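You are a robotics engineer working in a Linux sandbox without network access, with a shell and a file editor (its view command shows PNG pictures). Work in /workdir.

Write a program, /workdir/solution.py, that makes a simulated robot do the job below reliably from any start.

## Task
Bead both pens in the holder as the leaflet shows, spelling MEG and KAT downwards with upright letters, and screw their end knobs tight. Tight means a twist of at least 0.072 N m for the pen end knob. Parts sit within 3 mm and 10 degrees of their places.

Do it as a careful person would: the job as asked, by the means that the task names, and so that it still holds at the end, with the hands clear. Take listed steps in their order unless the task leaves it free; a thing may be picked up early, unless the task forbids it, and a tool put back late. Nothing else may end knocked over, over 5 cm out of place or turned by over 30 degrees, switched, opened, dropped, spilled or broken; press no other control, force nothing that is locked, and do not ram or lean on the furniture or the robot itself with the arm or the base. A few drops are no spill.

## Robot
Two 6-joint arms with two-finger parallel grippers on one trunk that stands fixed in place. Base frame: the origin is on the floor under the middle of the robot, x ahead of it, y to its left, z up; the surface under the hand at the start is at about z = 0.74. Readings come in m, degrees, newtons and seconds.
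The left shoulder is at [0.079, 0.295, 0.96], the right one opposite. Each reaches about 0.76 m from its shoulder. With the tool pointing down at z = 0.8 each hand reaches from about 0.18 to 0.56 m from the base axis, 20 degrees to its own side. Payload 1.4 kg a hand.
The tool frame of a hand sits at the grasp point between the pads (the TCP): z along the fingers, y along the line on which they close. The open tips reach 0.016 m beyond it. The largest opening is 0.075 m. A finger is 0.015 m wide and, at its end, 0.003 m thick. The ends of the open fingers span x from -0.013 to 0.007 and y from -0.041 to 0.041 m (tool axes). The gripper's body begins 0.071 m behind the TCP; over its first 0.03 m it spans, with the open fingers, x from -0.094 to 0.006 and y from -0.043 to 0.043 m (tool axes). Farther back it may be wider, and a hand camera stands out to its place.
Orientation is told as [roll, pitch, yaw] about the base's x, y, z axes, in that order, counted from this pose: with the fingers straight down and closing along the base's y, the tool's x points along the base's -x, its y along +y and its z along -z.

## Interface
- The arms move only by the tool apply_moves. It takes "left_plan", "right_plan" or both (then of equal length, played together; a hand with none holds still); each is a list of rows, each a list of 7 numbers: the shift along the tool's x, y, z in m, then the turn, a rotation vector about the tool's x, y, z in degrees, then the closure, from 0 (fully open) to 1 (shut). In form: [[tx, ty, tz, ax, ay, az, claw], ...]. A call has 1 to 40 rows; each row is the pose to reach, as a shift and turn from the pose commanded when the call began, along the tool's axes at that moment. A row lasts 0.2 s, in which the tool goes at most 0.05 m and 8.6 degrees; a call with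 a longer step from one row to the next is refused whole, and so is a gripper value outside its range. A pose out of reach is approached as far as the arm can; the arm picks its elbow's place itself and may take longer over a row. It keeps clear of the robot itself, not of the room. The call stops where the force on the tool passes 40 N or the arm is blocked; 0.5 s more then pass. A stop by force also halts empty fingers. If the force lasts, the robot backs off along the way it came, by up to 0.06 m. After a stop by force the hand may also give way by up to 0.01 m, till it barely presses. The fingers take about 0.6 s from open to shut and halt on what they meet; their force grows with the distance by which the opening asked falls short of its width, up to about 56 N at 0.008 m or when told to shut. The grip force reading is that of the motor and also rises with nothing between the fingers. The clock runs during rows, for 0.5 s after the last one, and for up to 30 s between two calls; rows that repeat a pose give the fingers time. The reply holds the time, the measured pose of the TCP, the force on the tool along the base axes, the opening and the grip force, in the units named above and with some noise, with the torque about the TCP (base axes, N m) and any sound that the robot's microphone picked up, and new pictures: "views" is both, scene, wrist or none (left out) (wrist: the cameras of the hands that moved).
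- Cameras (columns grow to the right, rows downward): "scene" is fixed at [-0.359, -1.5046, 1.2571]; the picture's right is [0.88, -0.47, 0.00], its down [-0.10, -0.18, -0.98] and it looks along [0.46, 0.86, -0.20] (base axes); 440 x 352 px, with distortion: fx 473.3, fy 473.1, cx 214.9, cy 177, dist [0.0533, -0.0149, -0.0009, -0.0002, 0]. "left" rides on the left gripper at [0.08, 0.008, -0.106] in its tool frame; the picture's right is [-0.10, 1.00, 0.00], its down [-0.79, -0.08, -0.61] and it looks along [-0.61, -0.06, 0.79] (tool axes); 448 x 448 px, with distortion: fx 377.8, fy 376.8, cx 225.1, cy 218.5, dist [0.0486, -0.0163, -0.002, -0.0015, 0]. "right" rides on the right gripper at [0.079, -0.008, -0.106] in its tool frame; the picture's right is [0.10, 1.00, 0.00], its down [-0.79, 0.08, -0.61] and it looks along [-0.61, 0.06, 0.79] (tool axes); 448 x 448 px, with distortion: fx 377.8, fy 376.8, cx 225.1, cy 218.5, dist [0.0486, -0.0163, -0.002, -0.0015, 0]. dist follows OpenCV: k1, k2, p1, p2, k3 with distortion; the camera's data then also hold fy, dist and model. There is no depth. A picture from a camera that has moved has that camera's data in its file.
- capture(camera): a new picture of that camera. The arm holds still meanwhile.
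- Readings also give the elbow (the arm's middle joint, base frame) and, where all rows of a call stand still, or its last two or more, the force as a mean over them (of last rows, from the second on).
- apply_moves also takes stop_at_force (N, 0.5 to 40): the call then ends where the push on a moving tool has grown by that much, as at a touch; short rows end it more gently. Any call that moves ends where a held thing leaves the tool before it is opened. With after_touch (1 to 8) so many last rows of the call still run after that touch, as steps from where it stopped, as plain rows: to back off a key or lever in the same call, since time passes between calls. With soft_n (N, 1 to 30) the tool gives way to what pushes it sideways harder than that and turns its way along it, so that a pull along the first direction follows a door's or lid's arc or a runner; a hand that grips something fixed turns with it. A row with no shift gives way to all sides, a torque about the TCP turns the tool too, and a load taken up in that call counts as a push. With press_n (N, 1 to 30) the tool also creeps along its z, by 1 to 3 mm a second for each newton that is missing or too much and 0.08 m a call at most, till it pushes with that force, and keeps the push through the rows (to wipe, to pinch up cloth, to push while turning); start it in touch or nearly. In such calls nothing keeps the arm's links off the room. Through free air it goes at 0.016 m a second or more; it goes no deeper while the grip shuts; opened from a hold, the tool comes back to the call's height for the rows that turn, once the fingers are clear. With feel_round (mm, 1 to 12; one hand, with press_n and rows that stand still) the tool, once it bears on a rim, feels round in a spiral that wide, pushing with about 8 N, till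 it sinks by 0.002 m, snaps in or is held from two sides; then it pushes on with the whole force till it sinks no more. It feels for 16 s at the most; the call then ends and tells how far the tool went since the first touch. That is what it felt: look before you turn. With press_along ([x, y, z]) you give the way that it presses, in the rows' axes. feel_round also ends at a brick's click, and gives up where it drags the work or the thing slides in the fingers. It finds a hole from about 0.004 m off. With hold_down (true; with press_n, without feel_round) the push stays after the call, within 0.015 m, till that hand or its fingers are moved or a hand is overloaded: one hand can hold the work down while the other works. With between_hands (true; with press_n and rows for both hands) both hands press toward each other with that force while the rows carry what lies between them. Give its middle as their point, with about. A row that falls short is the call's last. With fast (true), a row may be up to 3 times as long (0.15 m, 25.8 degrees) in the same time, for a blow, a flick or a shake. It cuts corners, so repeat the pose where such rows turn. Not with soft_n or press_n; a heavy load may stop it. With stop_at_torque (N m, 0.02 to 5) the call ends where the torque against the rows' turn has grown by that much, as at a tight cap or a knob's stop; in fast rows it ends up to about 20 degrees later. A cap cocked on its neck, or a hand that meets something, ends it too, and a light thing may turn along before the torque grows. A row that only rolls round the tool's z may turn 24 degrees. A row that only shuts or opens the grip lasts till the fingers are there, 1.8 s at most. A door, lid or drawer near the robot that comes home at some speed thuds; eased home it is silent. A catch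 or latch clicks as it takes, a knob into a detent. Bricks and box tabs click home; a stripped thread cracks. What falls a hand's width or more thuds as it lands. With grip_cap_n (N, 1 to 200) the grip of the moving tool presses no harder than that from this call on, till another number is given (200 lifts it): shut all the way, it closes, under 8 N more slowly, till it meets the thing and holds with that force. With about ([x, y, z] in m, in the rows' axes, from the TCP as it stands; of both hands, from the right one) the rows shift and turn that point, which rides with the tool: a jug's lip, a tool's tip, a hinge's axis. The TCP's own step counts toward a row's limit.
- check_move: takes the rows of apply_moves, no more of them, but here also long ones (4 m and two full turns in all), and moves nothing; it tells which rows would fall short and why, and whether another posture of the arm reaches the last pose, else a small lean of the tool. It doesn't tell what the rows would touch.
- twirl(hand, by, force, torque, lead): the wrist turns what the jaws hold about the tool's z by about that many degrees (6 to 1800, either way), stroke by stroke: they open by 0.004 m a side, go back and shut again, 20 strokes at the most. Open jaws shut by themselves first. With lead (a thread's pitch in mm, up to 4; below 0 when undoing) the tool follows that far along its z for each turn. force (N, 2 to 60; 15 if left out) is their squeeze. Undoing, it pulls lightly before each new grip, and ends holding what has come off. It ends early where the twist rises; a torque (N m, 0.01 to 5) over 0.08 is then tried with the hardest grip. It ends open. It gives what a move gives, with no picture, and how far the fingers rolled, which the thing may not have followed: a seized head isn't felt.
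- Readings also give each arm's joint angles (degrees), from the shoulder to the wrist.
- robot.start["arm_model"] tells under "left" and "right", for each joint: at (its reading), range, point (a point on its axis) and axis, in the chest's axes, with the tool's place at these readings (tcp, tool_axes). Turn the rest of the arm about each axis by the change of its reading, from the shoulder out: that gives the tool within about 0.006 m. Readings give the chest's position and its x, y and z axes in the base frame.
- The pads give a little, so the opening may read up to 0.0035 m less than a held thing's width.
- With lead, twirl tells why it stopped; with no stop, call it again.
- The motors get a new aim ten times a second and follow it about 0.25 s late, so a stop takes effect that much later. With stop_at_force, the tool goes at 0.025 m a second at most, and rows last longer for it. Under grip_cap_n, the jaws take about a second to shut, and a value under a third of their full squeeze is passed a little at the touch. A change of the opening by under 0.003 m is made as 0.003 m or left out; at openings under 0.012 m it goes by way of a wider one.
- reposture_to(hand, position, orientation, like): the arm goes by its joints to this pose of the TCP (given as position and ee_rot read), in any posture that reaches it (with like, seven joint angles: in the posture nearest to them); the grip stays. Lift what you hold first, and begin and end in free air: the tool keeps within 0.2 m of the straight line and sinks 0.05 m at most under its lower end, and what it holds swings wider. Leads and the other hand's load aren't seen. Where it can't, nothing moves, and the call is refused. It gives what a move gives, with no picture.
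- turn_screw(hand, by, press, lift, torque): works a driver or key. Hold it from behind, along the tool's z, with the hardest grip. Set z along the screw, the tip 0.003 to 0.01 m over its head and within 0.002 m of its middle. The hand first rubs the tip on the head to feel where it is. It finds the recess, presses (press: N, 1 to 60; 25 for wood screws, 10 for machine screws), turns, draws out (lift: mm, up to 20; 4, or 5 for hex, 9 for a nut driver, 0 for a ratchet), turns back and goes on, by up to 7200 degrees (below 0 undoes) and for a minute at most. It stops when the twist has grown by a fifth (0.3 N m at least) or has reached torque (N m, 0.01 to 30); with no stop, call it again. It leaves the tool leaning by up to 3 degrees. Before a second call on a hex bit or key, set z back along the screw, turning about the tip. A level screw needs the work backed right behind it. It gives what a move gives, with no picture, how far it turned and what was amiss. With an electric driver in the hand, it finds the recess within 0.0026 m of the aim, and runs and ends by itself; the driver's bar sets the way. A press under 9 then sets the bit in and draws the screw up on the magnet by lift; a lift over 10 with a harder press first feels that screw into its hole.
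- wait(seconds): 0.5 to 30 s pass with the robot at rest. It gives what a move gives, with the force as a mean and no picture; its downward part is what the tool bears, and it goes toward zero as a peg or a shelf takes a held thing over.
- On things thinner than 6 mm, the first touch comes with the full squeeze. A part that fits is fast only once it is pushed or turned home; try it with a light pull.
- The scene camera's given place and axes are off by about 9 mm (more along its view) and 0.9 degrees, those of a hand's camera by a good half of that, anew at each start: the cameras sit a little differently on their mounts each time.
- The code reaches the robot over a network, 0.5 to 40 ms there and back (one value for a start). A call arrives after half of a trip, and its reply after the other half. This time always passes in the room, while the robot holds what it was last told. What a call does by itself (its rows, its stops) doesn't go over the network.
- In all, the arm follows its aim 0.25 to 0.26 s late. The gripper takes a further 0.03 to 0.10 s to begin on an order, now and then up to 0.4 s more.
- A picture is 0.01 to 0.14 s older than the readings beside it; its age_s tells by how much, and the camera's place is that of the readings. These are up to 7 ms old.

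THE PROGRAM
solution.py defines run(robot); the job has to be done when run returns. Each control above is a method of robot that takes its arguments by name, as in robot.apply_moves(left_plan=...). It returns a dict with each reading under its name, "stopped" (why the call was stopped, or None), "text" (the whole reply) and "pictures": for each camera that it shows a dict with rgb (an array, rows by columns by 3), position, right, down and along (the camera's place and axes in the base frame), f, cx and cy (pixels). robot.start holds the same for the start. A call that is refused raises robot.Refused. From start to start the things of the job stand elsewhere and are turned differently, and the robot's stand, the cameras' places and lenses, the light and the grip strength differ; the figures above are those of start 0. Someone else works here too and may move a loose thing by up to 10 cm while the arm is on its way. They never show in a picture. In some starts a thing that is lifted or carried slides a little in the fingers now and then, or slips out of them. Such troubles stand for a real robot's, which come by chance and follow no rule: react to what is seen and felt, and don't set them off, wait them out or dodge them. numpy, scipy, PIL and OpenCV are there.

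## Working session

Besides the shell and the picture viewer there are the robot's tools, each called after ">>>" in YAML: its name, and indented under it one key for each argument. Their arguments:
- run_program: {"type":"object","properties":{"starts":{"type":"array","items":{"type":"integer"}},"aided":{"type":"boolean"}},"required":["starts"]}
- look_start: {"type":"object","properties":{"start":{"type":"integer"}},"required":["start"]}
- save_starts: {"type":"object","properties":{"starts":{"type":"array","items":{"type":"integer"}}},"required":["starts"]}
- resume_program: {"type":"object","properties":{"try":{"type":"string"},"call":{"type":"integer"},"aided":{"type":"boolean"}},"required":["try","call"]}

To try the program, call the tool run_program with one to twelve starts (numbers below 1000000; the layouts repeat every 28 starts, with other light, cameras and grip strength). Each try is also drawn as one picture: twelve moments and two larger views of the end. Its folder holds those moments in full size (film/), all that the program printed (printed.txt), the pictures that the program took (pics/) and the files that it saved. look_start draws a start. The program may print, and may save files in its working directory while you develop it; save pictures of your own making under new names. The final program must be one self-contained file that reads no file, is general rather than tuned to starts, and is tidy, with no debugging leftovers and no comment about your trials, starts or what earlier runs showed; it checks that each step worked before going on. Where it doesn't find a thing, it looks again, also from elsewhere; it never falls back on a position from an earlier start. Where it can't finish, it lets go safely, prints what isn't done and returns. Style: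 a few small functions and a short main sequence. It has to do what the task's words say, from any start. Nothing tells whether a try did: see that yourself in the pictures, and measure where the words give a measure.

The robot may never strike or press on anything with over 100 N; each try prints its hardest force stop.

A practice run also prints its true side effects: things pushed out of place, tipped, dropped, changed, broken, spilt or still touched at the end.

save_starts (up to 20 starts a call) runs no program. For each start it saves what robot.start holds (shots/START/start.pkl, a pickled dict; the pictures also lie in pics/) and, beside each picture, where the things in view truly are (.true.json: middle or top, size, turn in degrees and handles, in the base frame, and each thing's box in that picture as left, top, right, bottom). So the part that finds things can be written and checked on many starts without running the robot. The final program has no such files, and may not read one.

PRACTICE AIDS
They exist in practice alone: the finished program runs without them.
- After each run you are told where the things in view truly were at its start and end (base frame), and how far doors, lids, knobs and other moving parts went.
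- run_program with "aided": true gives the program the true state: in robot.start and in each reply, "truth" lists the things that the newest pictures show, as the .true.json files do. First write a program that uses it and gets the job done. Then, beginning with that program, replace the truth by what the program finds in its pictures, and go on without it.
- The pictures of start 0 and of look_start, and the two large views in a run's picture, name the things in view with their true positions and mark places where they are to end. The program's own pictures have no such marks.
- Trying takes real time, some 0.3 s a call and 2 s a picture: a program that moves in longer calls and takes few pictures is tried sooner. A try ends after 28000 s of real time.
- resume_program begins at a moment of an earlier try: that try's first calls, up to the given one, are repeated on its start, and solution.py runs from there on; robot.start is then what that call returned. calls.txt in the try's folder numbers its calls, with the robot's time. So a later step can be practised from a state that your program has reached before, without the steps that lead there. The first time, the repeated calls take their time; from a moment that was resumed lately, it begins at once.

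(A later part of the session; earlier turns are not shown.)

```bash
cd /workdir; cat parts/80_knob.py; cat parts/9*.py
```

```text
# ---------------------------------------------------------------- the knobs

# Long strokes with a light grip run a knob down, and slip once it is home. Short ones with the hardest grip tighten
# it; they go on in small steps, so as to end before the pen could skip in its socket.
STROKE, SHORT_STROKE, SMALL_STEP, WIND_UP, PEN_PLAY = np.array([90, 20, 4, 12, 5]) * DEG
RUN_DOWN, TIGHT = 28, 0.105


def best_swing(bench, arm, knob, pen):
    """The cost, the first heading and the tilt of the best clockwise stroke about a knob."""
    headings, choices = bearing(arm, knob.place) + np.arange(120, -121, -5) * DEG, []
    count = round(STROKE / (5 * DEG)) + 1
    for tilt in np.arange(30, 56, 5) * DEG:
        tools = tool_at(knob.place, aim(headings, np.full(len(headings), tilt)))
        costs = hindrance(bench, arm, tools, pen, 8 * MM * unit(knob.place - arm.base))
        costs += 0.1 * (headings - bearing(arm, knob.place)) ** 2 + abs(tilt - 40 * DEG)
        choices += [(costs[k:k + count].mean(), headings[k], tilt) for k in range(len(headings) - count + 1)]
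    return min(choices)


def measure(bench, arm, pen):
    """A beaded pen, as an arm sees it from three sides; the cubes may have turned, so they count only at need."""
    shots = look_round(bench, arm, pen.point(pen.seat - 2 * BEAD), 1.5 * NEAR, 45 * DEG)
    doubt = np.diag([2, 2, 1.5]) * MM, (DEG, DEG, 0)
    seen = replace(pen, rounds_only=True).spotted(shots, *doubt)
    if seen.clarity < 0.2:
        seen = pen.spotted(shots, *doubt)
    note('measure', arm.name, ((seen.tip - pen.tip) / MM).round(1), round(seen.clarity, 2), 'true', true_offset(seen))
    checkpoint((shots, pen, seen), 'measure')
    if seen.clarity < 0.15:
        raise Trouble(f"the {pen.name} pen is not seen in the holder")
    return seen


class Winder:
    """A hand that turns the knob on a pen stroke by stroke, swinging about it; its angles count clockwise."""

    def __init__(self, bench, pen):
        knob = pen.seated("knob", len(pen.beads))
        park(bench)
        self.arm = min(bench.arms, key=lambda arm: best_swing(bench, arm, knob, pen)[0])
        _, self.heading, self.tilt = best_swing(bench, self.arm, knob, pen)
        self.middle = measure(bench, self.arm, pen).point(PEN_LENGTH - 0.5 * MM)
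        self.arm.claw, self.angle = 1 - GAPE / OPENING, 0.0
        travel(bench, self.arm, raised(self.tool_at(0.0), 20 * MM), but=pen)

    def tool_at(self, angles):
        return tool_at(self.middle, aim(self.heading - angles, self.tilt + 0 * angles))

    def swing(self, angle, pace=1.0):
        if self.arm.follow(self.arm.motors_for(self.tool_at(np.linspace(self.angle, angle, 100))), pace):
            raise Trouble("the hand was stopped while turning the knob")
        self.angle = angle

    def grip(self, force):
        """Opens, goes back to the start and shuts with a force, if any; returns whether there is a knob in the fingers."""
        self.arm.open_to(GAPE)
        self.swing(0.0)
        self.arm.settle(self.tool_at(0.0), within=MM)
        if force:
            self.arm.open_to(0, grip_cap_n=force)
        note('  grip', force, self.arm.read('grip_width'))
        return 10 * MM < self.arm.read("grip_width") < 16 * MM

    def step_on(self):
        """Turns a little further, without pressing on where the knob holds the hand off its way."""
        told = links(self.arm.base, self.arm.motors_for(self.tool_at(self.angle + np.array([0, SMALL_STEP]))))[-1]
        self.arm.play(inverse(told[:1]) @ told[1:])
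        self.angle += SMALL_STEP

    def twist(self, force, enough):
        """Makes a short stroke, a little longer till the torque is enough, and eases off; returns the torques read."""
        self.grip(force)
        self.swing(SHORT_STROKE, 0.4)
        torques = []
        while len(torques) < 7 and max(torques, default=0) < enough:
            if torques:
                self.step_on()
            torques.append(np.mean([self.arm.feel("moment")[2] for _ in range(5)]))
        note('twist', force, np.round(torques, 3), self.arm.read('grip_width'), self.arm.read('force'), true_look(self.arm, self.middle))
        self.swing(self.angle - WIND_UP, 0.4)
        note('  eased', true_look(self.arm, self.middle))
        return torques


def tighten(bench, pen):
    """Screws the knob on a pen down till it resists three times running; returns whether there is one."""
    hand = Winder(bench, pen)
    try:
        friction = np.mean(hand.twist(0, np.inf))
        for strokes in (max(RUN_DOWN - pen.strokes, 1), 3, 4):
            for _ in range(strokes):
                if not hand.grip(LIGHT_GRIP):
                    pen.strokes = 0
                    return False
                hand.swing(STROKE)
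                pen.strokes += 1
            twists = (hand.twist(HARDEST_GRIP, friction + TIGHT)[-1] - friction for _ in range(3))
            torques = list(takewhile(lambda torque: torque >= TIGHT, twists))
            if len(torques) == 3:
                hand.swing(hand.angle - PEN_PLAY, 0.4)
                print(f"The knob on the {pen.name} pen held {np.mean(torques):.2f} N m after {pen.strokes} strokes.")
                note('  centred', true_look(hand.arm, hand.middle))
                return True
        raise Trouble(f"the knob on the {pen.name} pen does not get tight")
    finally:
        release(hand.arm, 25 * MM * Z)


def screw_on(bench, name):
    pen = bench.pens[name]
    persist(bench, lambda: thread(bench, pen, "knob"), lambda: tighten(bench, pen))


def pinch_cubes(bench, pen, askew):
    """Shuts the pads on a pen's three cubes, first askew and then square with the holder; returns how wide they are."""
    def tools_for(seen):
        axes = aim(bench.heading + np.array([askew, 0]), np.full(2, 50 * DEG))
        return tool_at(seen.point(COLLAR + 1.6 * BEAD) + 2 * MM * bench.holder[:3, 0], axes)

    back = -35 * MM * bench.holder[:3, 0]
    arm = min(bench.arms, key=lambda arm: hindrance(bench, arm, tools_for(pen), pen, back).sum())
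    tools, arm.claw = tools_for(measure(bench, arm, pen)), 1 - GAPE / OPENING
    travel(bench, arm, pose(back) @ tools[0])
    for tool in tools:
        arm.open_to(GAPE)
        arm.settle(tool)
        for force in (GENTLE_GRIP, HARDEST_GRIP):
            arm.open_to(0, rows=3, grip_cap_n=force)
            note('  pinch', force, arm.read('grip_width'), true_look(arm, pen.place))
    width = arm.read("grip_width")
    release(arm, back)
    note('  pinched', true_look(arm, pen.place))
    return width


def square_cubes(bench, name):
    """Lines the letters up with the holder; a cube that stays corner first shows by its width."""
    pen, askew = bench.pens[name], cycle(np.array([8, -20, 20, 0]) * DEG)
    persist(bench, lambda: None, lambda: abs(pinch_cubes(bench, pen, next(askew)) - BEAD) < 2 * MM)


# ---------------------------------------------------------------- the job

def prepare(bench):
    """Takes stock of the bench, from other places each time that fails."""
    for attempt in range(ATTEMPTS):
        try:
            return take_stock(bench, attempt * 5 * DEG)
        except Trouble as trouble:
            note('TROUBLE', trouble)
            print(f"Looking again, as {trouble}.")
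    raise Trouble("the things for the job were not found")


def leaflet_steps(bench):
    """What is to be done, in order: the words for it, the function and the pen."""
    nearest_first = sorted(NAMES, key=lambda name: bench.pens[name].place @ bench.holder[:3, 0] if name in bench.pens else np.inf)
    return ([(f"the {name} pen into the holder", seat_pen, name) for name in nearest_first]
            + [(f"the {beads[k]} bead onto the {name} pen", add_bead, name) for k in range(5) for name, beads in NAMES.items()]
            + [(f"a knob tight onto the {name} pen", screw_on, name) for name in NAMES]
            + [(f"the letters on the {name} pen square", square_cubes, name) for name in NAMES])


def work(bench, steps):
    """Does the steps, and strikes each off the list once it is done."""
    while steps:
        note('STEP', steps[0][0]); checkpoint((bench, len(steps)), 'step')
        _, step, name = steps[0]
        step(bench, name)
        steps.pop(0)
    note('FINISHED'); checkpoint((bench, 0), 'step'); final_report(bench)


def tidy_up(bench):
    """Leaves both hands empty and clear of the work."""
    for _ in range(ATTEMPTS):
        try:
            return let_go(bench)
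        except Trouble as trouble:
            print(f"Drawing back again, as {trouble}.")


def run(robot):
    bench = Bench(robot)
    steps = leaflet_steps(bench)
    try:
        prepare(bench)
        steps = leaflet_steps(bench)
        work(bench, steps)
    except Exception as trouble:
        note('GIVING UP', _tb.format_exc())
        print(f"Stopping, as {trouble}. Not done: {'; '.join(words for words, _, _ in steps)}.")
    if bench.board is not None:
        tidy_up(bench)
```

```bash
cd /workdir; cat tmp/parts_ctx10/80_knob.py; sed -n 35,75p tmp/parts_ctx10/70_pens.py; ls runs 2>/dev/null | tail -5; ls; grep -h "twist" */034*/printed.txt 2>/dev/null | head -5
```

```text
# ---------------------------------------------------------------- the knobs

# Long strokes with a light grip run a knob down, and slip once it is home. Short ones with the hardest grip tighten
# it; they end before the pen could skip in its socket.
STROKE, SHORT_STROKE, WIND_UP, PEN_PLAY = np.array([90, 24, 12, 5]) * DEG
TIGHT = 0.095


def best_swing(bench, arm, knob, pen):
    """The cost, the first heading and the tilt of the best clockwise stroke about a knob."""
    headings, choices = bearing(arm, knob.place) + np.arange(120, -121, -5) * DEG, []
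    count = round(STROKE / (5 * DEG)) + 1
    for tilt in np.arange(30, 56, 5) * DEG:
        tools = tool_at(knob.place, aim(headings, np.full(len(headings), tilt)))
        costs = hindrance(bench, arm, tools, pen, 8 * MM * unit(knob.place - arm.base))
        costs += 0.1 * (headings - bearing(arm, knob.place)) ** 2 + abs(tilt - 40 * DEG)
        choices += [(costs[k:k + count].mean(), headings[k], tilt) for k in range(len(headings) - count + 1)]
    return min(choices)


def measure(bench, arm, pen):
    """A beaded pen, as an arm sees it from three sides."""
    shots = look_round(bench, arm, pen.point(pen.seat - 2 * BEAD), 1.5 * NEAR, 45 * DEG)
    seen = pen.spotted(shots, np.diag([2, 2, 1.5]) * MM, (DEG, DEG, 0))
    note('measure', arm.name, ((seen.tip - pen.tip) / MM).round(1), round(seen.clarity, 2), 'true', true_offset(seen))
    checkpoint((shots, pen, seen), 'measure')
    if seen.clarity < 0.15:
        raise Trouble(f"the {pen.name} pen is not seen in the holder")
    return seen


class Winder:
    """A hand that turns the knob on a pen stroke by stroke, swinging about it; its angles count clockwise."""

    def __init__(self, bench, pen):
        knob = pen.seated("knob", len(pen.beads))
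        park(bench)
        self.arm = min(bench.arms, key=lambda arm: best_swing(bench, arm, knob, pen)[0])
        _, self.heading, self.tilt = best_swing(bench, self.arm, knob, pen)
        self.middle = measure(bench, self.arm, pen).point(PEN_LENGTH + 1.5 * MM)
        self.arm.claw, self.angle = 1 - GAPE / OPENING, 0.0
        travel(bench, self.arm, raised(self.tool_at(0.0), 20 * MM), but=pen)

    def tool_at(self, angles):
        return tool_at(self.middle, aim(self.heading - angles, self.tilt + 0 * angles))

    def swing(self, angle, pace=1.0):
        if self.arm.follow(self.arm.motors_for(self.tool_at(np.linspace(self.angle, angle, 100))), pace):
            raise Trouble("the hand was stopped while turning the knob")
        self.angle = angle

    def grip(self, force):
        """Opens, goes back to the start and shuts with a force, if any; returns whether there is a knob in the fingers."""
        self.arm.open_to(GAPE)
        self.swing(0.0)
        self.arm.settle(self.tool_at(0.0), within=MM)
        if force:
            self.arm.open_to(0, grip_cap_n=force)
        note('  grip', force, self.arm.read('grip_width'))
        return 10 * MM < self.arm.read("grip_width") < 16 * MM

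    def twist(self, force):
        """Makes a short stroke and eases off again; returns the torque that was read at its end."""
        self.grip(force)
        self.swing(SHORT_STROKE, 0.4)
        torque = np.mean([self.arm.feel("moment")[2] for _ in range(8)])
        note('twist', force, round(torque, 3), true_look(self.arm, self.middle))
        self.swing(SHORT_STROKE - WIND_UP, 0.4)
        note('  eased', true_look(self.arm, self.middle))
        return torque


def tighten(bench, pen):
    """Screws the knob on a pen down till it resists; returns whether there is one."""
    hand = Winder(bench, pen)
    try:
        friction = hand.twist(0)
        for strokes in (26, 3, 3, 4, 6):
            for _ in range(strokes):
                if not hand.grip(LIGHT_GRIP):
                    return False
                hand.swing(STROKE)
            if np.mean([hand.twist(HARDEST_GRIP) for _ in range(3)]) - friction > TIGHT:
                hand.swing(hand.angle - PEN_PLAY, 0.4)
                note('  centred', true_look(hand.arm, hand.middle))
                return True
        raise Trouble(f"the knob on the {pen.name} pen does not get tight")
    finally:
        release(hand.arm, 25 * MM * Z)


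def screw_on(bench, name):
    pen = bench.pens[name]
    persist(bench, lambda: thread(bench, pen, "knob"), lambda: tighten(bench, pen))


def pinch_cubes(bench, pen, turned):
    """Shuts the pads on a pen's three cubes, at an angle to the holder; returns how wide they then are."""
    def tool_for(seen):
        return tool_at(seen.point(COLLAR + 1.6 * BEAD), aim(bench.heading + turned, 50 * DEG))

    back = -35 * MM * bench.holder[:3, 0]
    arm = min(bench.arms, key=lambda arm: hindrance(bench, arm, tool_for(pen)[None], pen, back)[0])
    tool, arm.claw = tool_for(measure(bench, arm, pen)), 1 - GAPE / OPENING
    travel(bench, arm, pose(back) @ tool)
    arm.settle(tool)
    for force in (GENTLE_GRIP, HARDEST_GRIP):
        arm.open_to(0, rows=3, grip_cap_n=force)
        note('  pinch', force, arm.read('grip_width'), true_look(arm, pen.place))
    width = arm.read("grip_width")
    release(arm, back)
    note('  pinched', true_look(arm, pen.place))
    return width


def square_cubes(bench, name):
    """Lines the letters up with the holder; a cube that stands corner first shows by its width, and is first pinched askew."""
    pen, askew = bench.pens[name], cycle((-20 * DEG, 20 * DEG))
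    persist(bench, lambda: pinch_cubes(bench, pen, next(askew)),
            lambda: abs(pinch_cubes(bench, pen, 0) - BEAD) < 2 * MM, check_first=True)


    return look_round(bench, arm, place, 1.5 * NEAR, 45 * DEG, count=2)


def stands_in_holder(bench, pen):
    shots = inspect(bench, pen.point(COLLAR + BEAD))
    seen = pen.spotted(shots, np.diag([2, 2, 6]) * MM, (DEG, DEG, 0))
    note('stands', pen.name, ((seen.place - pen.place) / MM).round(1), round(seen.clarity, 2), 'true', true_offset(pen))
    checkpoint((shots, pen, seen), 'stands')
    return seen.clarity > 0.35 and seen.place[2] - pen.place[2] < 5 * MM


def persist(bench, step, done, check_first=False):
    """Makes attempts at a step until it is seen to be done."""
    for attempt in range(ATTEMPTS):
        try:
            let_go(bench)
            if (attempt or check_first) and done():
                return
            step()
            if done():
                return
            note('NOT SEATED')
        except Trouble as trouble:
            note('TROUBLE', trouble)
            print(f"Trying again, as {trouble}.")
    raise Trouble("a step failed again and again")


def seat_pen(bench, name):
    socket = bench.sockets[name]
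    pen = Pen(name, pose((*socket[:2], PEN_FOOT), bench.holder[:3, :3]))
    persist(bench, lambda: insert(bench, fetch(bench, name, socket), socket, bench.heading), lambda: stands_in_holder(bench, pen))
    bench.remember(pen)


035_start179
035_start187
035_start192
035_start193
035_start194
__pycache__
parts
pics
runs
shots
solution.py
start0
tmp
tools
```

```bash
cd /workdir; ls runs | grep 034; for d in runs/034_*; do echo $d; grep -E "twist" $d/printed.txt | cut -c1-150 | head -14; done 2>/dev/null | head -150
```

```text
034_start142
034_start144
034_start145
034_start147
034_start153
034_start155
034_start157
034_start160
034_start162
034_start167
runs/034_start142
runs/034_start144
runs/034_start145
runs/034_start147
runs/034_start153
runs/034_start155
runs/034_start157
runs/034_start160
runs/034_start162
runs/034_start167
```

```bash
cd /workdir; ls runs/034_start142 | head; wc -l runs/034_*/printed.txt; for d in runs/034_*; do echo $d; head -c 600 $d/printed.txt; done; ls runs | cut -c1-3 | sort | uniq -c | tail -14; for d in runs/033_* runs/032_*; do echo $d; grep -E "twist" $d/printed.txt | cut -c1-120 | head -12; done | head -120
```

```text
calls.txt
ck_0063.pkl
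ck_0064.pkl
ck_0070.pkl
ck_0093.pkl
ck_0100.pkl
ck_0120.pkl
ck_0127.pkl
ck_0140.pkl
ck_0149.pkl
   1 runs/034_start142/printed.txt
   1 runs/034_start144/printed.txt
   1 runs/034_start145/printed.txt
   1 runs/034_start147/printed.txt
   1 runs/034_start153/printed.txt
   1 runs/034_start155/printed.txt
   1 runs/034_start157/printed.txt
   2 runs/034_start160/printed.txt
   8 runs/034_start162/printed.txt
   3 runs/034_start167/printed.txt
  20 total
runs/034_start142
real 5329 s; 323 MB; pictures 355
runs/034_start144
real 5266 s; 324 MB; pictures 329
runs/034_start145
real 4823 s; 322 MB; pictures 287
runs/034_start147
real 4985 s; 322 MB; pictures 261
runs/034_start153
real 4567 s; 322 MB; pictures 251
runs/034_start155
real 4815 s; 330 MB; pictures 253
runs/034_start157
real 5442 s; 331 MB; pictures 288
runs/034_start160
Trying again, as the blue piece does not go onto the teal pen.
real 4887 s; 322 MB; pictures 296
runs/034_start162
Trying again, as the knob on the teal pen does not get tight.
Trying again, as the hand was stopped while turning the knob.
Trying again, as the knob on the teal pen does not get tight.
Trying again, as the hand was stopped while turning the knob.
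Trying again, as the knob on the teal pen does not get tight.
Trying again, as the knob on the teal pen does not get tight.
Stopping, as a step failed again and again. Not done: a knob tight onto the teal pen; the letters on the pink pen square; the letters on the teal pen square.
real 12643 s; 327 MB; pictures 310
runs/034_start167
Trying again, as the white piece does not go onto the pink pen.
Trying again, as the hand was stopped while turning the knob.
real 5513 s; 322 MB; pictures 287
      1 022
      1 023
      8 024
      1 025
     12 026
      8 027
      6 028
      8 029
      6 030
      1 031
      9 032
      4 033
     10 034
     10 035
runs/033_start107
runs/033_start108
runs/033_start123
runs/033_start49
runs/032_start107
runs/032_start108
runs/032_start109
runs/032_start110
runs/032_start123
runs/032_start37
runs/032_start46
runs/032_start49
runs/032_start96
```

```bash
cd /workdir; cat tools/t131.py; ls -t tools | head -12; head -30 runs/034_start162/calls.txt | cut -c1-200; tail -3 runs/034_start162/calls.txt | cut -c1-300
```

```text
import sys,re; sys.path.insert(0,'/workdir/tools')
from data import *
use(globals())
run=sys.argv[1];log=rawlog(run)
steps=[int(l[1:l.index(']')]) for l in open(f'/workdir/runs/{run}/notes.txt') if 'STEP a knob' in l]
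b,_=loadck(run,steps[-1],globals())
for p in b.pens.values(): p.__dict__.setdefault('strokes',0)
class Mock:
    class Refused(Exception): pass
    n=0;turn=0.;rows=0
    def __init__(s): s.reading=dict(log[steps[-1]][2])
    def apply_moves(s,**k):
        arm=b.left if 'left_plan' in k else b.right;rows=np.array(k[arm.name+'_plan']);s.n+=1;s.rows+=len(rows)
        P=np.array([np.eye(4)]+[pose(r[:3],Rotation.from_rotvec(r[3:6]*DEG).as_matrix()) for r in rows]);D=inverse(P[:-1])@P[1:]
        assert len(rows)<=40 and np.linalg.norm(D[:,:3,3],axis=1).max()<=.05 and np.linalg.norm(rotation_vector(D[:,:3,:3]),axis=1).max()<=8.6*DEG
        arm.reading=s.reading;old=arm.tool;T=arm.told@P[-1];m=posture(arm.base,T);r=dict(s.reading)
        r[arm.name+'_joint angles']=np.insert(m/DEG*[-arm.side,1,1,1,arm.side,arm.side]+[0,0,90,90,90,0],2,0)
        r[arm.name+'_position']=T[:3,3];r[arm.name+'_ee_rot']=Rotation.from_matrix(T[:3,:3]@DOWN.T).as_euler('xyz',degrees=True)
        shut=rows[-1,6]==1;r[arm.name+'_grip_width']=.0131 if shut else (1-rows[-1,6])*.075
        arm.reading=r;d=difference(old,arm.tool)[5];s.turn=s.turn-d if shut else 0
        r[arm.name+'_moment']=np.array([0,0,.03+max(s.turn/DEG-12,0)*.006]);r['stopped']=None;s.reading=r
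        if len(rows)==1 and abs(d)>DEG: print('   step',round(d/DEG,2),'pad moved',((carry(arm.tool,PAD[None])-carry(old,PAD[None]))*1e3).round(2))
        return r
M=Mock()
for a in b.arms: a.robot=M;a.reading=M.reading
c=cks(run,'measure')[1];shots,_,_=loadck(run,c,globals())
look_round=lambda *a,**k: shots
note=lambda *a: print(*a) if a[0] in('twist','measure','TROUBLE','  pinch') else 0
true_look=true_offset=lambda *a:None
checkpoint=lambda *a:None
name=[n for n in NAMES][1]
print(tighten(b,b.pens[name]),M.n,M.rows,b.pens[name].strokes)
print(tighten(b,b.pens[name]),M.n,M.rows,b.pens[name].strokes)
square_cubes(b,name);print(M.n)
t133.py
ed.py
t132.py
t131.py
t130.py
t129.py
t128.py
t127.py
t126.py
t125.py
t124.py
t123.py
1 2.5 s apply_moves
2 4.9 s apply_moves
3 6.6 s apply_moves
4 7.3 s apply_moves
5 9.2 s apply_moves
6 9.9 s apply_moves
7 12.1 s apply_moves
8 12.8 s apply_moves
9 14.5 s apply_moves
10 15.2 s apply_moves
11 17.4 s apply_moves
12 18.1 s apply_moves
13 21.0 s apply_moves
14 21.7 s apply_moves
15 23.9 s apply_moves
16 24.6 s apply_moves
17 26.1 s apply_moves
18 26.8 s apply_moves
19 28.1 s apply_moves
20 28.9 s apply_moves
21 31.4 s apply_moves
22 32.1 s apply_moves
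23 34.2 s apply_moves
24 34.9 s apply_moves
25 38.3 s apply_moves
26 39.0 s apply_moves
27 41.9 s apply_moves
28 42.6 s apply_moves
29 44.8 s apply_moves
30 45.5 s apply_moves
3385 5319.1 s apply_moves
3386 5320.4 s apply_moves
3387 5324.4 s apply_moves
```

```bash
cd /workdir; for d in runs/034_*; do echo $d $(tail -1 $d/calls.txt); grep -E "twist" $d/notes.txt | cut -c1-130 | head -14; done | head -130
```

```text
runs/034_start142 1408 2483.9 s apply_moves
[64]   grasp left teal 0.3 h/t/r/twist/lean [11. 45.  0.  2. 45.]
[64]   grasp right teal 0.7 h/t/r/twist/lean [71. 50.  0.  1. 52.]
[70]   grasp left teal 0.3 h/t/r/twist/lean [11. 45.  0.  2. 46.]
[94]   grasp left pink 0.2 h/t/r/twist/lean [11. 45.  0.  0. 45.]
[94]   grasp right pink 16.7 h/t/r/twist/lean [21. 70.  0. 10. 70.]
[100]   grasp left pink 0.2 h/t/r/twist/lean [11. 45.  0.  0. 45.]
[121]   grasp left white 0.1 h/t/r/twist/lean [-34.  35.   0.   0.  35.]
[121]   grasp right white 0.8 h/t/r/twist/lean [46. 45.  0.  0. 45.]
[127]   grasp left white 0.1 h/t/r/twist/lean [-27.  35.   0.   0.  35.]
[161]   grasp left black 4.8 h/t/r/twist/lean [-72.  40.   0.   0.  40.]
[161]   grasp right black 0.7 h/t/r/twist/lean [58. 35.  0.  0. 35.]
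[167]   grasp right black 0.8 h/t/r/twist/lean [60. 35.  0.  0. 35.]
[218]   grasp left green 0.1 h/t/r/twist/lean [-58.  35.   0.   0.  35.]
[218]   grasp right green 0.8 h/t/r/twist/lean [32. 45.  0.  0. 45.]
runs/034_start144 1361 2455.3 s apply_moves
[64]   grasp left teal 0.2 h/t/r/twist/lean [-28.  45.   0.   2.  45.]
[64]   grasp right teal 0.3 h/t/r/twist/lean [32. 45.  0.  1. 47.]
[70]   grasp left teal 0.3 h/t/r/twist/lean [-28.  45.   0.   3.  46.]
[89]   grasp left pink 0.2 h/t/r/twist/lean [-28.  45.   0.   0.  45.]
[89]   grasp right pink 0.3 h/t/r/twist/lean [32. 50.  0.  0. 50.]
[95]   grasp left pink 0.2 h/t/r/twist/lean [-28.  45.   0.   0.  45.]
[114]   grasp left white 6.3 h/t/r/twist/lean [ -6.  40.   0.   0. -45.]
[114]   grasp right white 6.1 h/t/r/twist/lean [ -6.  40.   0.   0. -45.]
[120]   grasp left white 0.3 h/t/r/twist/lean [-3. 30.  0.  0. 30.]
[120]   grasp right white 11.0 h/t/r/twist/lean [37. 50.  0.  0. 50.]
[127]   grasp left white 0.4 h/t/r/twist/lean [-47.  30.   0.   0.  30.]
[156]   grasp left black 0.6 h/t/r/twist/lean [-51.  40.   0.   0.  40.]
[156]   grasp right black 3.4 h/t/r/twist/lean [59. 45.  0.  0. 45.]
[162]   grasp left black 0.7 h/t/r/twist/lean [-55.  40.   0.   0.  40.]
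runs/034_start145 1298 2083.0 s apply_moves
[64]   grasp left teal 0.3 h/t/r/twist/lean [-48.  50.   0.   1.  48.]
[64]   grasp right teal 0.1 h/t/r/twist/lean [72. 45.  0.  1. 47.]
[70]   grasp right teal 0.1 h/t/r/twist/lean [72. 45.  0.  0. 47.]
[95]   grasp left pink 0.2 h/t/r/twist/lean [12. 45.  0.  0. 45.]
[95]   grasp right pink 0.3 h/t/r/twist/lean [72. 50.  0.  0. 50.]
[101]   grasp left pink 0.2 h/t/r/twist/lean [12. 45.  0.  0. 45.]
[121]   grasp left white 7.3 h/t/r/twist/lean [ 22.  45.   0.   0. -50.]
[121]   grasp right white 6.0 h/t/r/twist/lean [ 32.  45.   0.   0. -50.]
[127]   grasp left white 0.1 h/t/r/twist/lean [-70.  35.   0.   0.  35.]
[127]   grasp right white 0.8 h/t/r/twist/lean [70. 45.  0.  0. 45.]
[134]   grasp left white 0.2 h/t/r/twist/lean [-69.  35.   0.   0.  35.]
[170]   grasp left black 0.2 h/t/r/twist/lean [-14.  35.   0.   0.  35.]
[170]   grasp right black 0.3 h/t/r/twist/lean [26. 35.  0.  0. 35.]
[176]   grasp left black 0.1 h/t/r/twist/lean [-17.  35.   0.   0.  35.]
runs/034_start147 1250 2136.2 s apply_moves
[64]   grasp left teal 0.3 h/t/r/twist/lean [ 4. 45.  0.  3. 45.]
[64]   grasp right teal 19.8 h/t/r/twist/lean [ 14.  70. -15.  17.  69.]
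[70]   grasp left teal 0.3 h/t/r/twist/lean [ 4. 45.  0.  2. 45.]
[92]   grasp left pink 0.2 h/t/r/twist/lean [ 4. 45.  0.  0. 44.]
[92]   grasp right pink inf h/t/r/twist/lean [-86. -40.   0.  30. -40.]
[98]   grasp left pink 0.2 h/t/r/twist/lean [ 4. 45.  0.  0. 45.]
[118]   grasp left white 0.1 h/t/r/twist/lean [-32.  35.   0.   0.  35.]
[118]   grasp right white 6.0 h/t/r/twist/lean [48. 40.  0.  0. 40.]
[124]   grasp left white 0.1 h/t/r/twist/lean [-31.  35.   0.   0.  35.]
[154]   grasp left black 2.3 h/t/r/twist/lean [25. 35.  0.  0. 35.]
[154]   grasp right black 7.4 h/t/r/twist/lean [55. 40.  0.  0. 40.]
[160]   grasp left black 1.5 h/t/r/twist/lean [21. 30.  0.  0. 30.]
[190]   grasp left green 0.1 h/t/r/twist/lean [-66.  35.   0.   0.  35.]
[190]   grasp right green 6.0 h/t/r/twist/lean [24. 15.  0.  0. 15.]
runs/034_start153 1130 1900.2 s apply_moves
[64]   grasp left teal 0.3 h/t/r/twist/lean [18. 45.  0.  3. 46.]
[64]   grasp right teal 0.4 h/t/r/twist/lean [78. 45.  0.  1. 48.]
[70]   grasp left teal 0.3 h/t/r/twist/lean [18. 45.  0.  3. 46.]
[89]   grasp left pink 0.2 h/t/r/twist/lean [18. 45.  0.  1. 45.]
[89]   grasp right pink 8.1 h/t/r/twist/lean [68. 60.  0. 10. 61.]
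[95]   grasp left pink 0.2 h/t/r/twist/lean [18. 45.  0.  1. 45.]
[117]   grasp left white 0.1 h/t/r/twist/lean [-22.  35.   0.   0.  35.]
[117]   grasp right white 0.8 h/t/r/twist/lean [28. 45.  0.  0. 45.]
[123]   grasp left white 0.1 h/t/r/twist/lean [-31.  35.   0.   0.  35.]
[166]   grasp left black 0.1 h/t/r/twist/lean [-14.  35.   0.   0.  35.]
[166]   grasp right black inf h/t/r/twist/lean [ 16. -40.   0.   0. -40.]
[172]   grasp left black 0.1 h/t/r/twist/lean [-16.  35.   0.   0.  35.]
[219]   grasp left green inf h/t/r/twist/lean [ 39. -40.   0.   0. -40.]
[219]   grasp right green 2.4 h/t/r/twist/lean [19. 45.  0. 20. 45.]
runs/034_start155 1147 1996.9 s apply_moves
[64]   grasp left teal 0.3 h/t/r/twist/lean [-33.  50.   0.   2.  48.]
[64]   grasp right teal 1.1 h/t/r/twist/lean [27. 55.  0.  2. 56.]
[70]   grasp left teal 0.3 h/t/r/twist/lean [-33.  50.   0.   2.  48.]
[90]   grasp left pink 0.2 h/t/r/twist/lean [27. 45.  0.  0. 45.]
[90]   grasp right pink 16.5 h/t/r/twist/lean [37. 70.  0. 10. 70.]
[96]   grasp left pink 0.2 h/t/r/twist/lean [27. 45.  0.  0. 45.]
[117]   grasp left white 0.7 h/t/r/twist/lean [-78.  35.   0.   0.  35.]
[117]   grasp right white 9.6 h/t/r/twist/lean [62. 45.  0.  0. 45.]
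[123]   grasp left white 0.7 h/t/r/twist/lean [-72.  30.   0.   0.  30.]
[153]   grasp left black 0.3 h/t/r/twist/lean [ 1. 35.  0.  0. 35.]
[153]   grasp right black 0.9 h/t/r/twist/lean [21. 45.  0.  0. 45.]
[159]   grasp left black 0.4 h/t/r/twist/lean [ 3. 35.  0.  0. 35.]
[188]   grasp left green 0.3 h/t/r/twist/lean [-81.  35.   0.   0.  35.]
[188]   grasp right green 6.1 h/t/r/twist/lean [ 9. 40.  0.  0. 40.]
runs/034_start157 1370 2370.9 s apply_moves
[64]   grasp left teal 0.2 h/t/r/twist/lean [-27.  50.   0.   2.  48.]
[64]   grasp right teal 0.3 h/t/r/twist/lean [33. 45.  0.  2. 46.]
[70]   grasp left teal 0.2 h/t/r/twist/lean [-27.  50.   0.   1.  49.]
[90]   grasp left pink 0.2 h/t/r/twist/lean [-27.  45.   0.   0.  45.]
[90]   grasp right pink 0.7 h/t/r/twist/lean [33. 55.  0.  0. 55.]
[96]   grasp left pink 0.2 h/t/r/twist/lean [-27.  45.   0.   0.  45.]
[116]   grasp left white 0.2 h/t/r/twist/lean [-5. 35.  0.  0. 35.]
[116]   grasp right white 6.2 h/t/r/twist/lean [35. 45.  0.  0. 45.]
[122]   grasp left white 0.2 h/t/r/twist/lean [-13.  35.   0.   0.  35.]
[154]   grasp left black 0.5 h/t/r/twist/lean [-34.  40.   0.   0.  40.]
[154]   grasp right black inf h/t/r/twist/lean [ 16. -40.   0.   0. -40.]
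[160]   grasp left black 0.5 h/t/r/twist/lean [-27.  40.   0.   0.  40.]
[200]   grasp left green 0.5 h/t/r/twist/lean [-116.   35.    0.    0.   35.]
[200]   grasp right green 6.0 h/t/r/twist/lean [ 34.   0. -60.   0.  -0.]
runs/034_start160 1313 2133.9 s apply_moves
[64]   grasp left teal 0.3 h/t/r/twist/lean [-2. 45.  0.  3. 46.]
[64]   grasp right teal 0.1 h/t/r/twist/lean [58. 45.  0.  1. 48.]
[70]   grasp right teal 0.2 h/t/r/twist/lean [58. 45.  0.  1. 47.]
[89]   grasp left pink 0.2 h/t/r/twist/lean [-2. 45.  0.  1. 45.]
[89]   grasp right pink 0.1 h/t/r/twist/lean [58. 45.  0.  0. 46.]
[95]   grasp right pink 0.3 h/t/r/twist/lean [58. 45.  0.  1. 45.]
[119]   grasp left white 2.2 h/t/r/twist/lean [-62.  45.   0.   0.  45.]
[119]   grasp right white 0.5 h/t/r/twist/lean [48. 35.  0.  0. 35.]
[125]   grasp right white 0.5 h/t/r/twist/lean [48. 35.  0.  0. 35.]
[169]   grasp left black 0.1 h/t/r/twist/lean [-41.  35.   0.   0.  35.]
[169]   grasp right black 0.1 h/t/r/twist/lean [29. 35.  0.  0. 35.]
[175]   grasp left black 0.1 h/t/r/twist/lean [-41.  35.   0.   0.  35.]
[222]   grasp left green inf h/t/r/twist/lean [ -4. -40.   0.   0. -40.]
[222]   grasp right green 0.1 h/t/r/twist/lean [-4. 35.  0.  0. 35.]
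runs/034_start162 3387 5324.4 s apply_moves
[64]   grasp left teal 0.3 h/t/r/twist/lean [29. 45.  0.  1. 48.]
[64]   grasp right teal 0.5 h/t/r/twist/lean [29. 45.  0.  1. 48.]
[70]   grasp left teal 0.3 h/t/r/twist/lean [29. 45.  0.  1. 48.]
[94]   grasp left pink 0.2 h/t/r/twist/lean [-31.  45.   0.   1.  45.]
[94]   grasp right pink 0.4 h/t/r/twist/lean [29. 50.  0.  1. 51.]
[100]   grasp left pink 0.2 h/t/r/twist/lean [-31.  45.   0.   1.  45.]
[124]   grasp left white 7.8 h/t/r/twist/lean [-67.  40. -15.   0.  39.]
[124]   grasp right white 2.2 h/t/r/twist/lean [23. 45.  0.  0. 45.]
[130]   grasp right white 2.0 h/t/r/twist/lean [20. 45.  0.  0. 45.]
```

```bash
cd /workdir; for d in runs/034_* ; do echo $d $(tail -1 $d/calls.txt); grep -E "\] twist|STEP a knob|TROUBLE" $d/notes.txt | awk '/STEP/{printf "\n  knob: "; next} /TROUBLE/{printf " !T "; next} {printf "%s:%s ", $3,$4}' | cut -c1-420; echo; done; for d in runs/032_* runs/033_* runs/030_*; do echo $d $(tail -1 $d/calls.txt); grep -E "\] twist|STEP a knob|TROUBLE" $d/notes.txt | awk '/STEP/{printf "\n  knob: "; next} /TROUBLE/{printf " !T "; next} {printf "%s:%s ", $3,$4}' | grep knob| cut -c1-220; done
```

```text
runs/034_start142 1408 2483.9 s apply_moves

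  knob: 0:0.029 200:0.122 200:0.141 200:0.145 
  knob: 0:0.024 200:0.17 200:0.178 200:0.191 

runs/034_start144 1361 2455.3 s apply_moves

  knob: 0:0.019 200:0.155 200:0.145 200:0.166 
  knob: 0:0.034 200:0.119 200:0.159 200:0.175 

runs/034_start145 1298 2083.0 s apply_moves

  knob: 0:0.003 200:0.104 200:0.139 200:0.104 
  knob: 0:0.028 200:0.186 200:0.22 200:0.17 

runs/034_start147 1250 2136.2 s apply_moves

  knob: 0:0.022 200:0.126 200:0.102 200:0.105 200:0.182 200:0.18 200:0.181 
  knob: 0:0.029 200:0.13 200:0.112 200:0.109 200:0.162 200:0.196 200:0.199 

runs/034_start153 1130 1900.2 s apply_moves

  knob: 0:0.026 200:0.143 200:0.166 200:0.195 
  knob: 0:0.025 200:0.166 200:0.161 200:0.146 

runs/034_start155 1147 1996.9 s apply_moves

  knob: 0:0.028 200:0.182 200:0.176 200:0.162 
  knob: 0:0.038 200:0.184 200:0.154 200:0.199 

runs/034_start157 1370 2370.9 s apply_moves

  knob: 0:0.048 200:0.138 200:0.145 200:0.158 
  knob: 0:0.032 200:0.139 200:0.111 200:0.125 200:0.122 200:0.128 200:0.106 200:0.093 200:0.046 200:0.198 200:0.184 200:0.184 200:0.202 

runs/034_start160 1313 2133.9 s apply_moves
 !T 
  knob: 0:0.029 200:0.151 200:0.166 200:0.189 
  knob: 0:0.025 200:0.144 200:0.135 200:0.158 

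runs/034_start162 3387 5324.4 s apply_moves

  knob: 0:0.031 200:0.172 200:0.164 200:0.169 
  knob: 0:0.036 200:0.06 200:0.055 200:0.07 200:0.126 200:0.103 200:0.109 200:0.118 200:0.11 200:0.119 200:0.119 200:0.119 200:0.108 200:0.115 200:0.13 200:0.126  !T 0:0.019  !T 0:0.026 200:0.074 200:0.076 200:0.081 200:0.062 200:0.09 200:0.111 200:0.105 200:0.09 200:0.084 200:0.076 200:0.096 200:0.084 200:0.084 200:0.09 200:0.09  !T 0:0.034 200:0.09 200:0.085 200:0.085 200:0.103 200:0.1 200:0.096 200:0.098 200:0.108

runs/034_start167 1388 2391.1 s apply_moves
 !T 
  knob: 0:0.031  !T 0:0.021 200:0.126 200:0.139 200:0.118 
  knob: 0:0.012 200:0.129 200:0.135 200:0.182 

runs/032_start107 1616 2702.5 s apply_moves
  knob: 0:0.026 200:0.153 200:0.126 200:0.075 200:0.179 200:0.159 200:0.199 
  knob: 0:0.015 200:0.145 200:0.126 200:0.109 
runs/032_start108 1134 2432.9 s apply_moves
runs/032_start109 1404 2389.7 s apply_moves
  knob: 0:0.019 200:0.188 200:0.129 200:0.149 
  knob: 0:0.016 200:0.139 200:0.121 200:0.091 
runs/032_start110 1385 2444.9 s apply_moves
  knob: 0:0.028 200:0.167 200:0.164 200:0.171 
  knob: 0:0.028 200:0.128 200:0.116 200:0.178 
runs/032_start123 1229 2581.2 s apply_moves
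runs/032_start37 1354 2606.2 s apply_moves
  knob: 0:0.028 200:0.141 200:0.134 200:0.148 
  knob: 0:-0.002 200:0.135 200:0.111 200:0.118 
runs/032_start46 1293 2305.8 s apply_moves
  knob: 0:0.022 200:0.172 200:0.175 200:0.161 
  knob: 0:0.032 200:0.146 200:0.158 200:0.179 
runs/032_start49 1535 2481.7 s apply_moves
  knob: 0:0.026 200:0.14 200:0.158 200:0.159 
  knob: 0:0.021 200:0.132 200:0.161 200:0.18 
runs/032_start96 1148 1944.3 s apply_moves
  knob: 0:0.022 200:0.171 200:0.174 200:0.158 
  knob: 0:0.02 200:0.134 200:0.162 200:0.148 
runs/033_start107 88 170.8 s apply_moves
runs/033_start108 82 174.6 s apply_moves
runs/033_start123 155 295.3 s apply_moves
runs/033_start49 84 165.3 s apply_moves
runs/030_start10 136 261.8 s apply_moves
runs/030_start11 83 154.6 s apply_moves
runs/030_start122 135 257.8 s apply_moves
runs/030_start39 104 209.8 s apply_moves
runs/030_start67 146 264.3 s apply_moves
runs/030_start95 144 265.3 s apply_moves
```

```bash
cd /workdir; grep -E "\] twist|pinch|centred|STEP (a knob|the letters)" runs/034_start157/notes.txt | cut -c1-200; grep -n "def true_look" -A14 parts/*.py tools/*.py | head -30; cat runs/035_*/printed.txt | grep -E "held|real" | cut -c1-90; for d in runs/035_*; do echo $d $(tail -1 $d/calls.txt); done; grep -n "^LIGHT_GRIP\|LIGHT_GRIP.*=\|^ATTEMPTS\|^PAD\|ATTEMPTS.*=" parts/*.py
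```

```text
[665] STEP a knob tight onto the pink pen
[730] twist 0 0.048 None
[880] twist 200 0.138 None
[894] twist 200 0.145 None
[909] twist 200 0.158 None
[911]   centred None
[913] STEP a knob tight onto the teal pen
[965] twist 0 0.032 None
[1117] twist 200 0.139 None
[1134] twist 200 0.111 None
[1149] twist 200 0.125 None
[1178] twist 200 0.122 None
[1193] twist 200 0.128 None
[1208] twist 200 0.106 None
[1240] twist 200 0.093 None
[1255] twist 200 0.046 None
[1270] twist 200 0.198 None
[1305] twist 200 0.184 None
[1319] twist 200 0.184 None
[1334] twist 200 0.202 None
[1336]   centred None
[1338] STEP the letters on the pink pen square
[1350]   pinch 9 0.0139 None
[1351]   pinch 200 0.0136 None
[1353]   pinched None
[1353] STEP the letters on the teal pen square
[1366]   pinch 9 0.0167 None
[1367]   pinch 200 0.0139 None
[1369]   pinched None
tools/dev.py:80:def true_look(arm, place):
tools/dev.py-81-    if 'truth' not in _REC.start: return None
tools/dev.py-82-    arm.look()
tools/dev.py-83-    return [(t[0][:2], t[1], t[2]) for t in true_things(Piece('x', pose(place)))]
The knob on the pink pen held 0.12 N m after 28 strokes.
The knob on the teal pen held 0.19 N m after 36 strokes.
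The knob on the pink pen held 0.15 N m after 28 strokes.
The knob on the teal pen held 0.18 N m after 28 strokes.
Trying again, as the left arm was held up on its way.
Trying again, as the left arm was held up on its way.
Trying again, as the left arm was held up on its way.
The knob on the pink pen held 0.13 N m after 28 strokes.
The knob on the teal pen held 0.20 N m after 31 strokes.
The knob on the pink pen held 0.13 N m after 28 strokes.
The knob on the teal pen held 0.12 N m after 28 strokes.
The knob on the pink pen held 0.11 N m after 28 strokes.
The knob on the teal pen held 0.12 N m after 31 strokes.
The knob on the pink pen held 0.16 N m after 28 strokes.
The knob on the teal pen held 0.15 N m after 28 strokes.
The knob on the pink pen held 0.17 N m after 28 strokes.
The knob on the teal pen held 0.17 N m after 28 strokes.
The knob on the pink pen held 0.15 N m after 28 strokes.
The knob on the teal pen held 0.21 N m after 31 strokes.
The knob on the pink pen held 0.15 N m after 28 strokes.
The knob on the teal pen held 0.15 N m after 28 strokes.
The knob on the pink pen held 0.15 N m after 28 strokes.
The knob on the teal pen held 0.14 N m after 31 strokes.
runs/035_start169 1845 2835.7 s apply_moves
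runs/035_start171 1625 2790.8 s apply_moves
runs/035_start172 1980 3526.0 s apply_moves
runs/035_start177 1220 2162.3 s apply_moves
runs/035_start178 1484 2511.4 s apply_moves
runs/035_start179 1301 2210.8 s apply_moves
runs/035_start187 1706 2920.0 s apply_moves
runs/035_start192 1589 2749.6 s apply_moves
runs/035_start193 1591 2626.9 s apply_moves
runs/035_start194 1800 2936.3 s apply_moves
parts/00_head.py:22:ATTEMPTS = 6
parts/65_grasp.py:4:PAD, NEAR, FAR = np.array([[2.2, 0, 9.9], [15, 0, 50], [0, 0, 145]]) * MM
parts/65_grasp.py:6:GENTLE_GRIP, LIGHT_GRIP, HARDEST_GRIP = 9, 18, 200
```

```bash
cd /workdir; for d in runs/034_* runs/032_*; do echo $d $(grep -E "   pinch " $d/notes.txt | awk '{printf "%s:%s ", $3,$4*1000}'); done; grep -n "def release" -A16 parts/*.py | cut -d- -f3- ; grep -n "def let_go" -A22 parts/*.py | cut -d- -f3-; cat tools/sub.py; sed -n 1,14p parts/00_head.py; sed -n 168,205p parts/50_find.py
```

```text
runs/034_start142 9:14 200:13.7 9:14 200:13.7
runs/034_start144 9:14 200:13.7 9:14 200:13.7
runs/034_start145 9:14 200:13.5 9:14 200:13.5
runs/034_start147 9:14.3 200:13.6 9:14 200:13.6
runs/034_start153 9:13.9 200:13.4 9:13.9 200:13.6
runs/034_start155 9:14.3 200:13.8 9:14 200:13.5
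runs/034_start157 9:13.9 200:13.6 9:16.7 200:13.9
runs/034_start160 9:13.9 200:13.5 9:13.9 200:13.7
runs/034_start162
runs/034_start167 9:14.1 200:13.8 9:14.3 200:13.6
runs/032_start107 9:14.5 200:13.9 9:13.9 200:13.4
runs/032_start108
runs/032_start109 9:14 200:13.6 9:14 200:13.3
runs/032_start110 9:14.1 200:13.3 9:14.1 200:13.7
runs/032_start123
runs/032_start37 9:14.1 200:13.6 9:14 200:13.4
runs/032_start46 9:13.9 200:13.6 9:13.9 200:13.6
runs/032_start49 9:14.1 200:13.4 9:18.6 200:17.9 9:18.9 200:18.2 9:18.9 200:18.2 9:18.9 200:18.2 9:18.6 200:18.2 9:18.6 200:18.2 9:19.2 200:18.2 9:18.6 200:18.2 9:18.9 200:18.2 9:18.9 200:18.2 9:18.6 200:18.2 9:18.9 200:18.2 9:18.6 200:18.2 9:18.6 200:18.2 9:18.9 200:18.2 9:18.9 200:18.2 9:18.6 200:18.2 9:19.2 200:18.2
runs/032_start96 9:13.9 200:13.4 9:14 200:13.6
parts/65_grasp.py:262:def release(arm, way):
    """Opens the fingers and draws them back."""
    arm.open_to(GAPE, grip_cap_n=HARDEST_GRIP)
    arm.held = None
    arm.line(pose(way) @ arm.tool)


parts/68_fetch.py:71:def let_go(bench):
    """Puts down what a hand still holds, and draws the arms back."""
    for arm in bench.arms:
        if holds(arm):
            put_away(bench, arm)
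        elif arm.read("grip_width") < 20 * MM:
            release(arm, 0 * Z)
    park(bench)


def sub(f,*pairs):
    f='/workdir/parts/'+f.removesuffix('.py')+'.py';s=open(f).read()
    for a,b in zip(pairs[::2],pairs[1::2]):
        assert a in s,(f,a)
        s=s.replace(a,b)
    open(f,'w').write(s)
def cut(f,a,b,new):
    f='/workdir/parts/'+f.removesuffix('.py')+'.py';s=open(f).read();i=s.index(a);j=s.index(b,i) if b else len(s)
    open(f,'w').write(s[:i]+new+s[j:])
"""Beads the two name pens as the leaflet shows and screws their end knobs tight.

Lengths are in metres and angles in radians. A pose is a 4 x 4 matrix in the base frame.
"""
from copy import copy
from dataclasses import dataclass, field, replace
from functools import cached_property
from itertools import combinations, cycle, product, takewhile

import cv2
import numpy as np
from scipy.linalg import block_diag
from scipy.optimize import least_squares
from scipy.spatial.distance import cdist

@dataclass(eq=False)
class Pen(Piece):
    """A pen, with the names of the beads on it and the strokes that its knob has had."""
    beads: list = field(default_factory=list)
    strokes: int = 0
    rounds_only: bool = False
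    shape, flats = PEN, ring(1, corners=12)[1::2]

    @property
    def middle(self):
        return self.point(58 * MM)

    @property
    def tip(self):
        return self.point(PEN_LENGTH)

    @property
    def seat(self):
        """The height over the foot at which the next bead comes to rest."""
        return COLLAR + BEAD * len(self.beads)

    def seated(self, name, level):
        """A bead at some level on the pen, or a knob at the top before it is screwed home."""
        return Piece(name, self.pose @ pose((COLLAR + (level + 0.5) * BEAD + 3 * MM * (name == "knob")) * Z))

    def parts(self, shot):
        stack = [shape_of(name)[0] + (COLLAR + (k + 0.5) * BEAD) * Z for k, name in enumerate(self.beads)]
        if self.rounds_only:
            return PEN[:2] + [part for part, name in zip(stack, self.beads) if shape_of(name) is ROUND]
        return PEN[:2] + stack + [np.maximum(part, [-1, -1, self.seat]) for part in PEN[2:]]


def stroke(*corners):
    return np.reshape(corners, (-1, 2))


# The letter on each colour of cube, as strokes in mm, and whether it is darker (-1) or lighter (1) than the cube.
```

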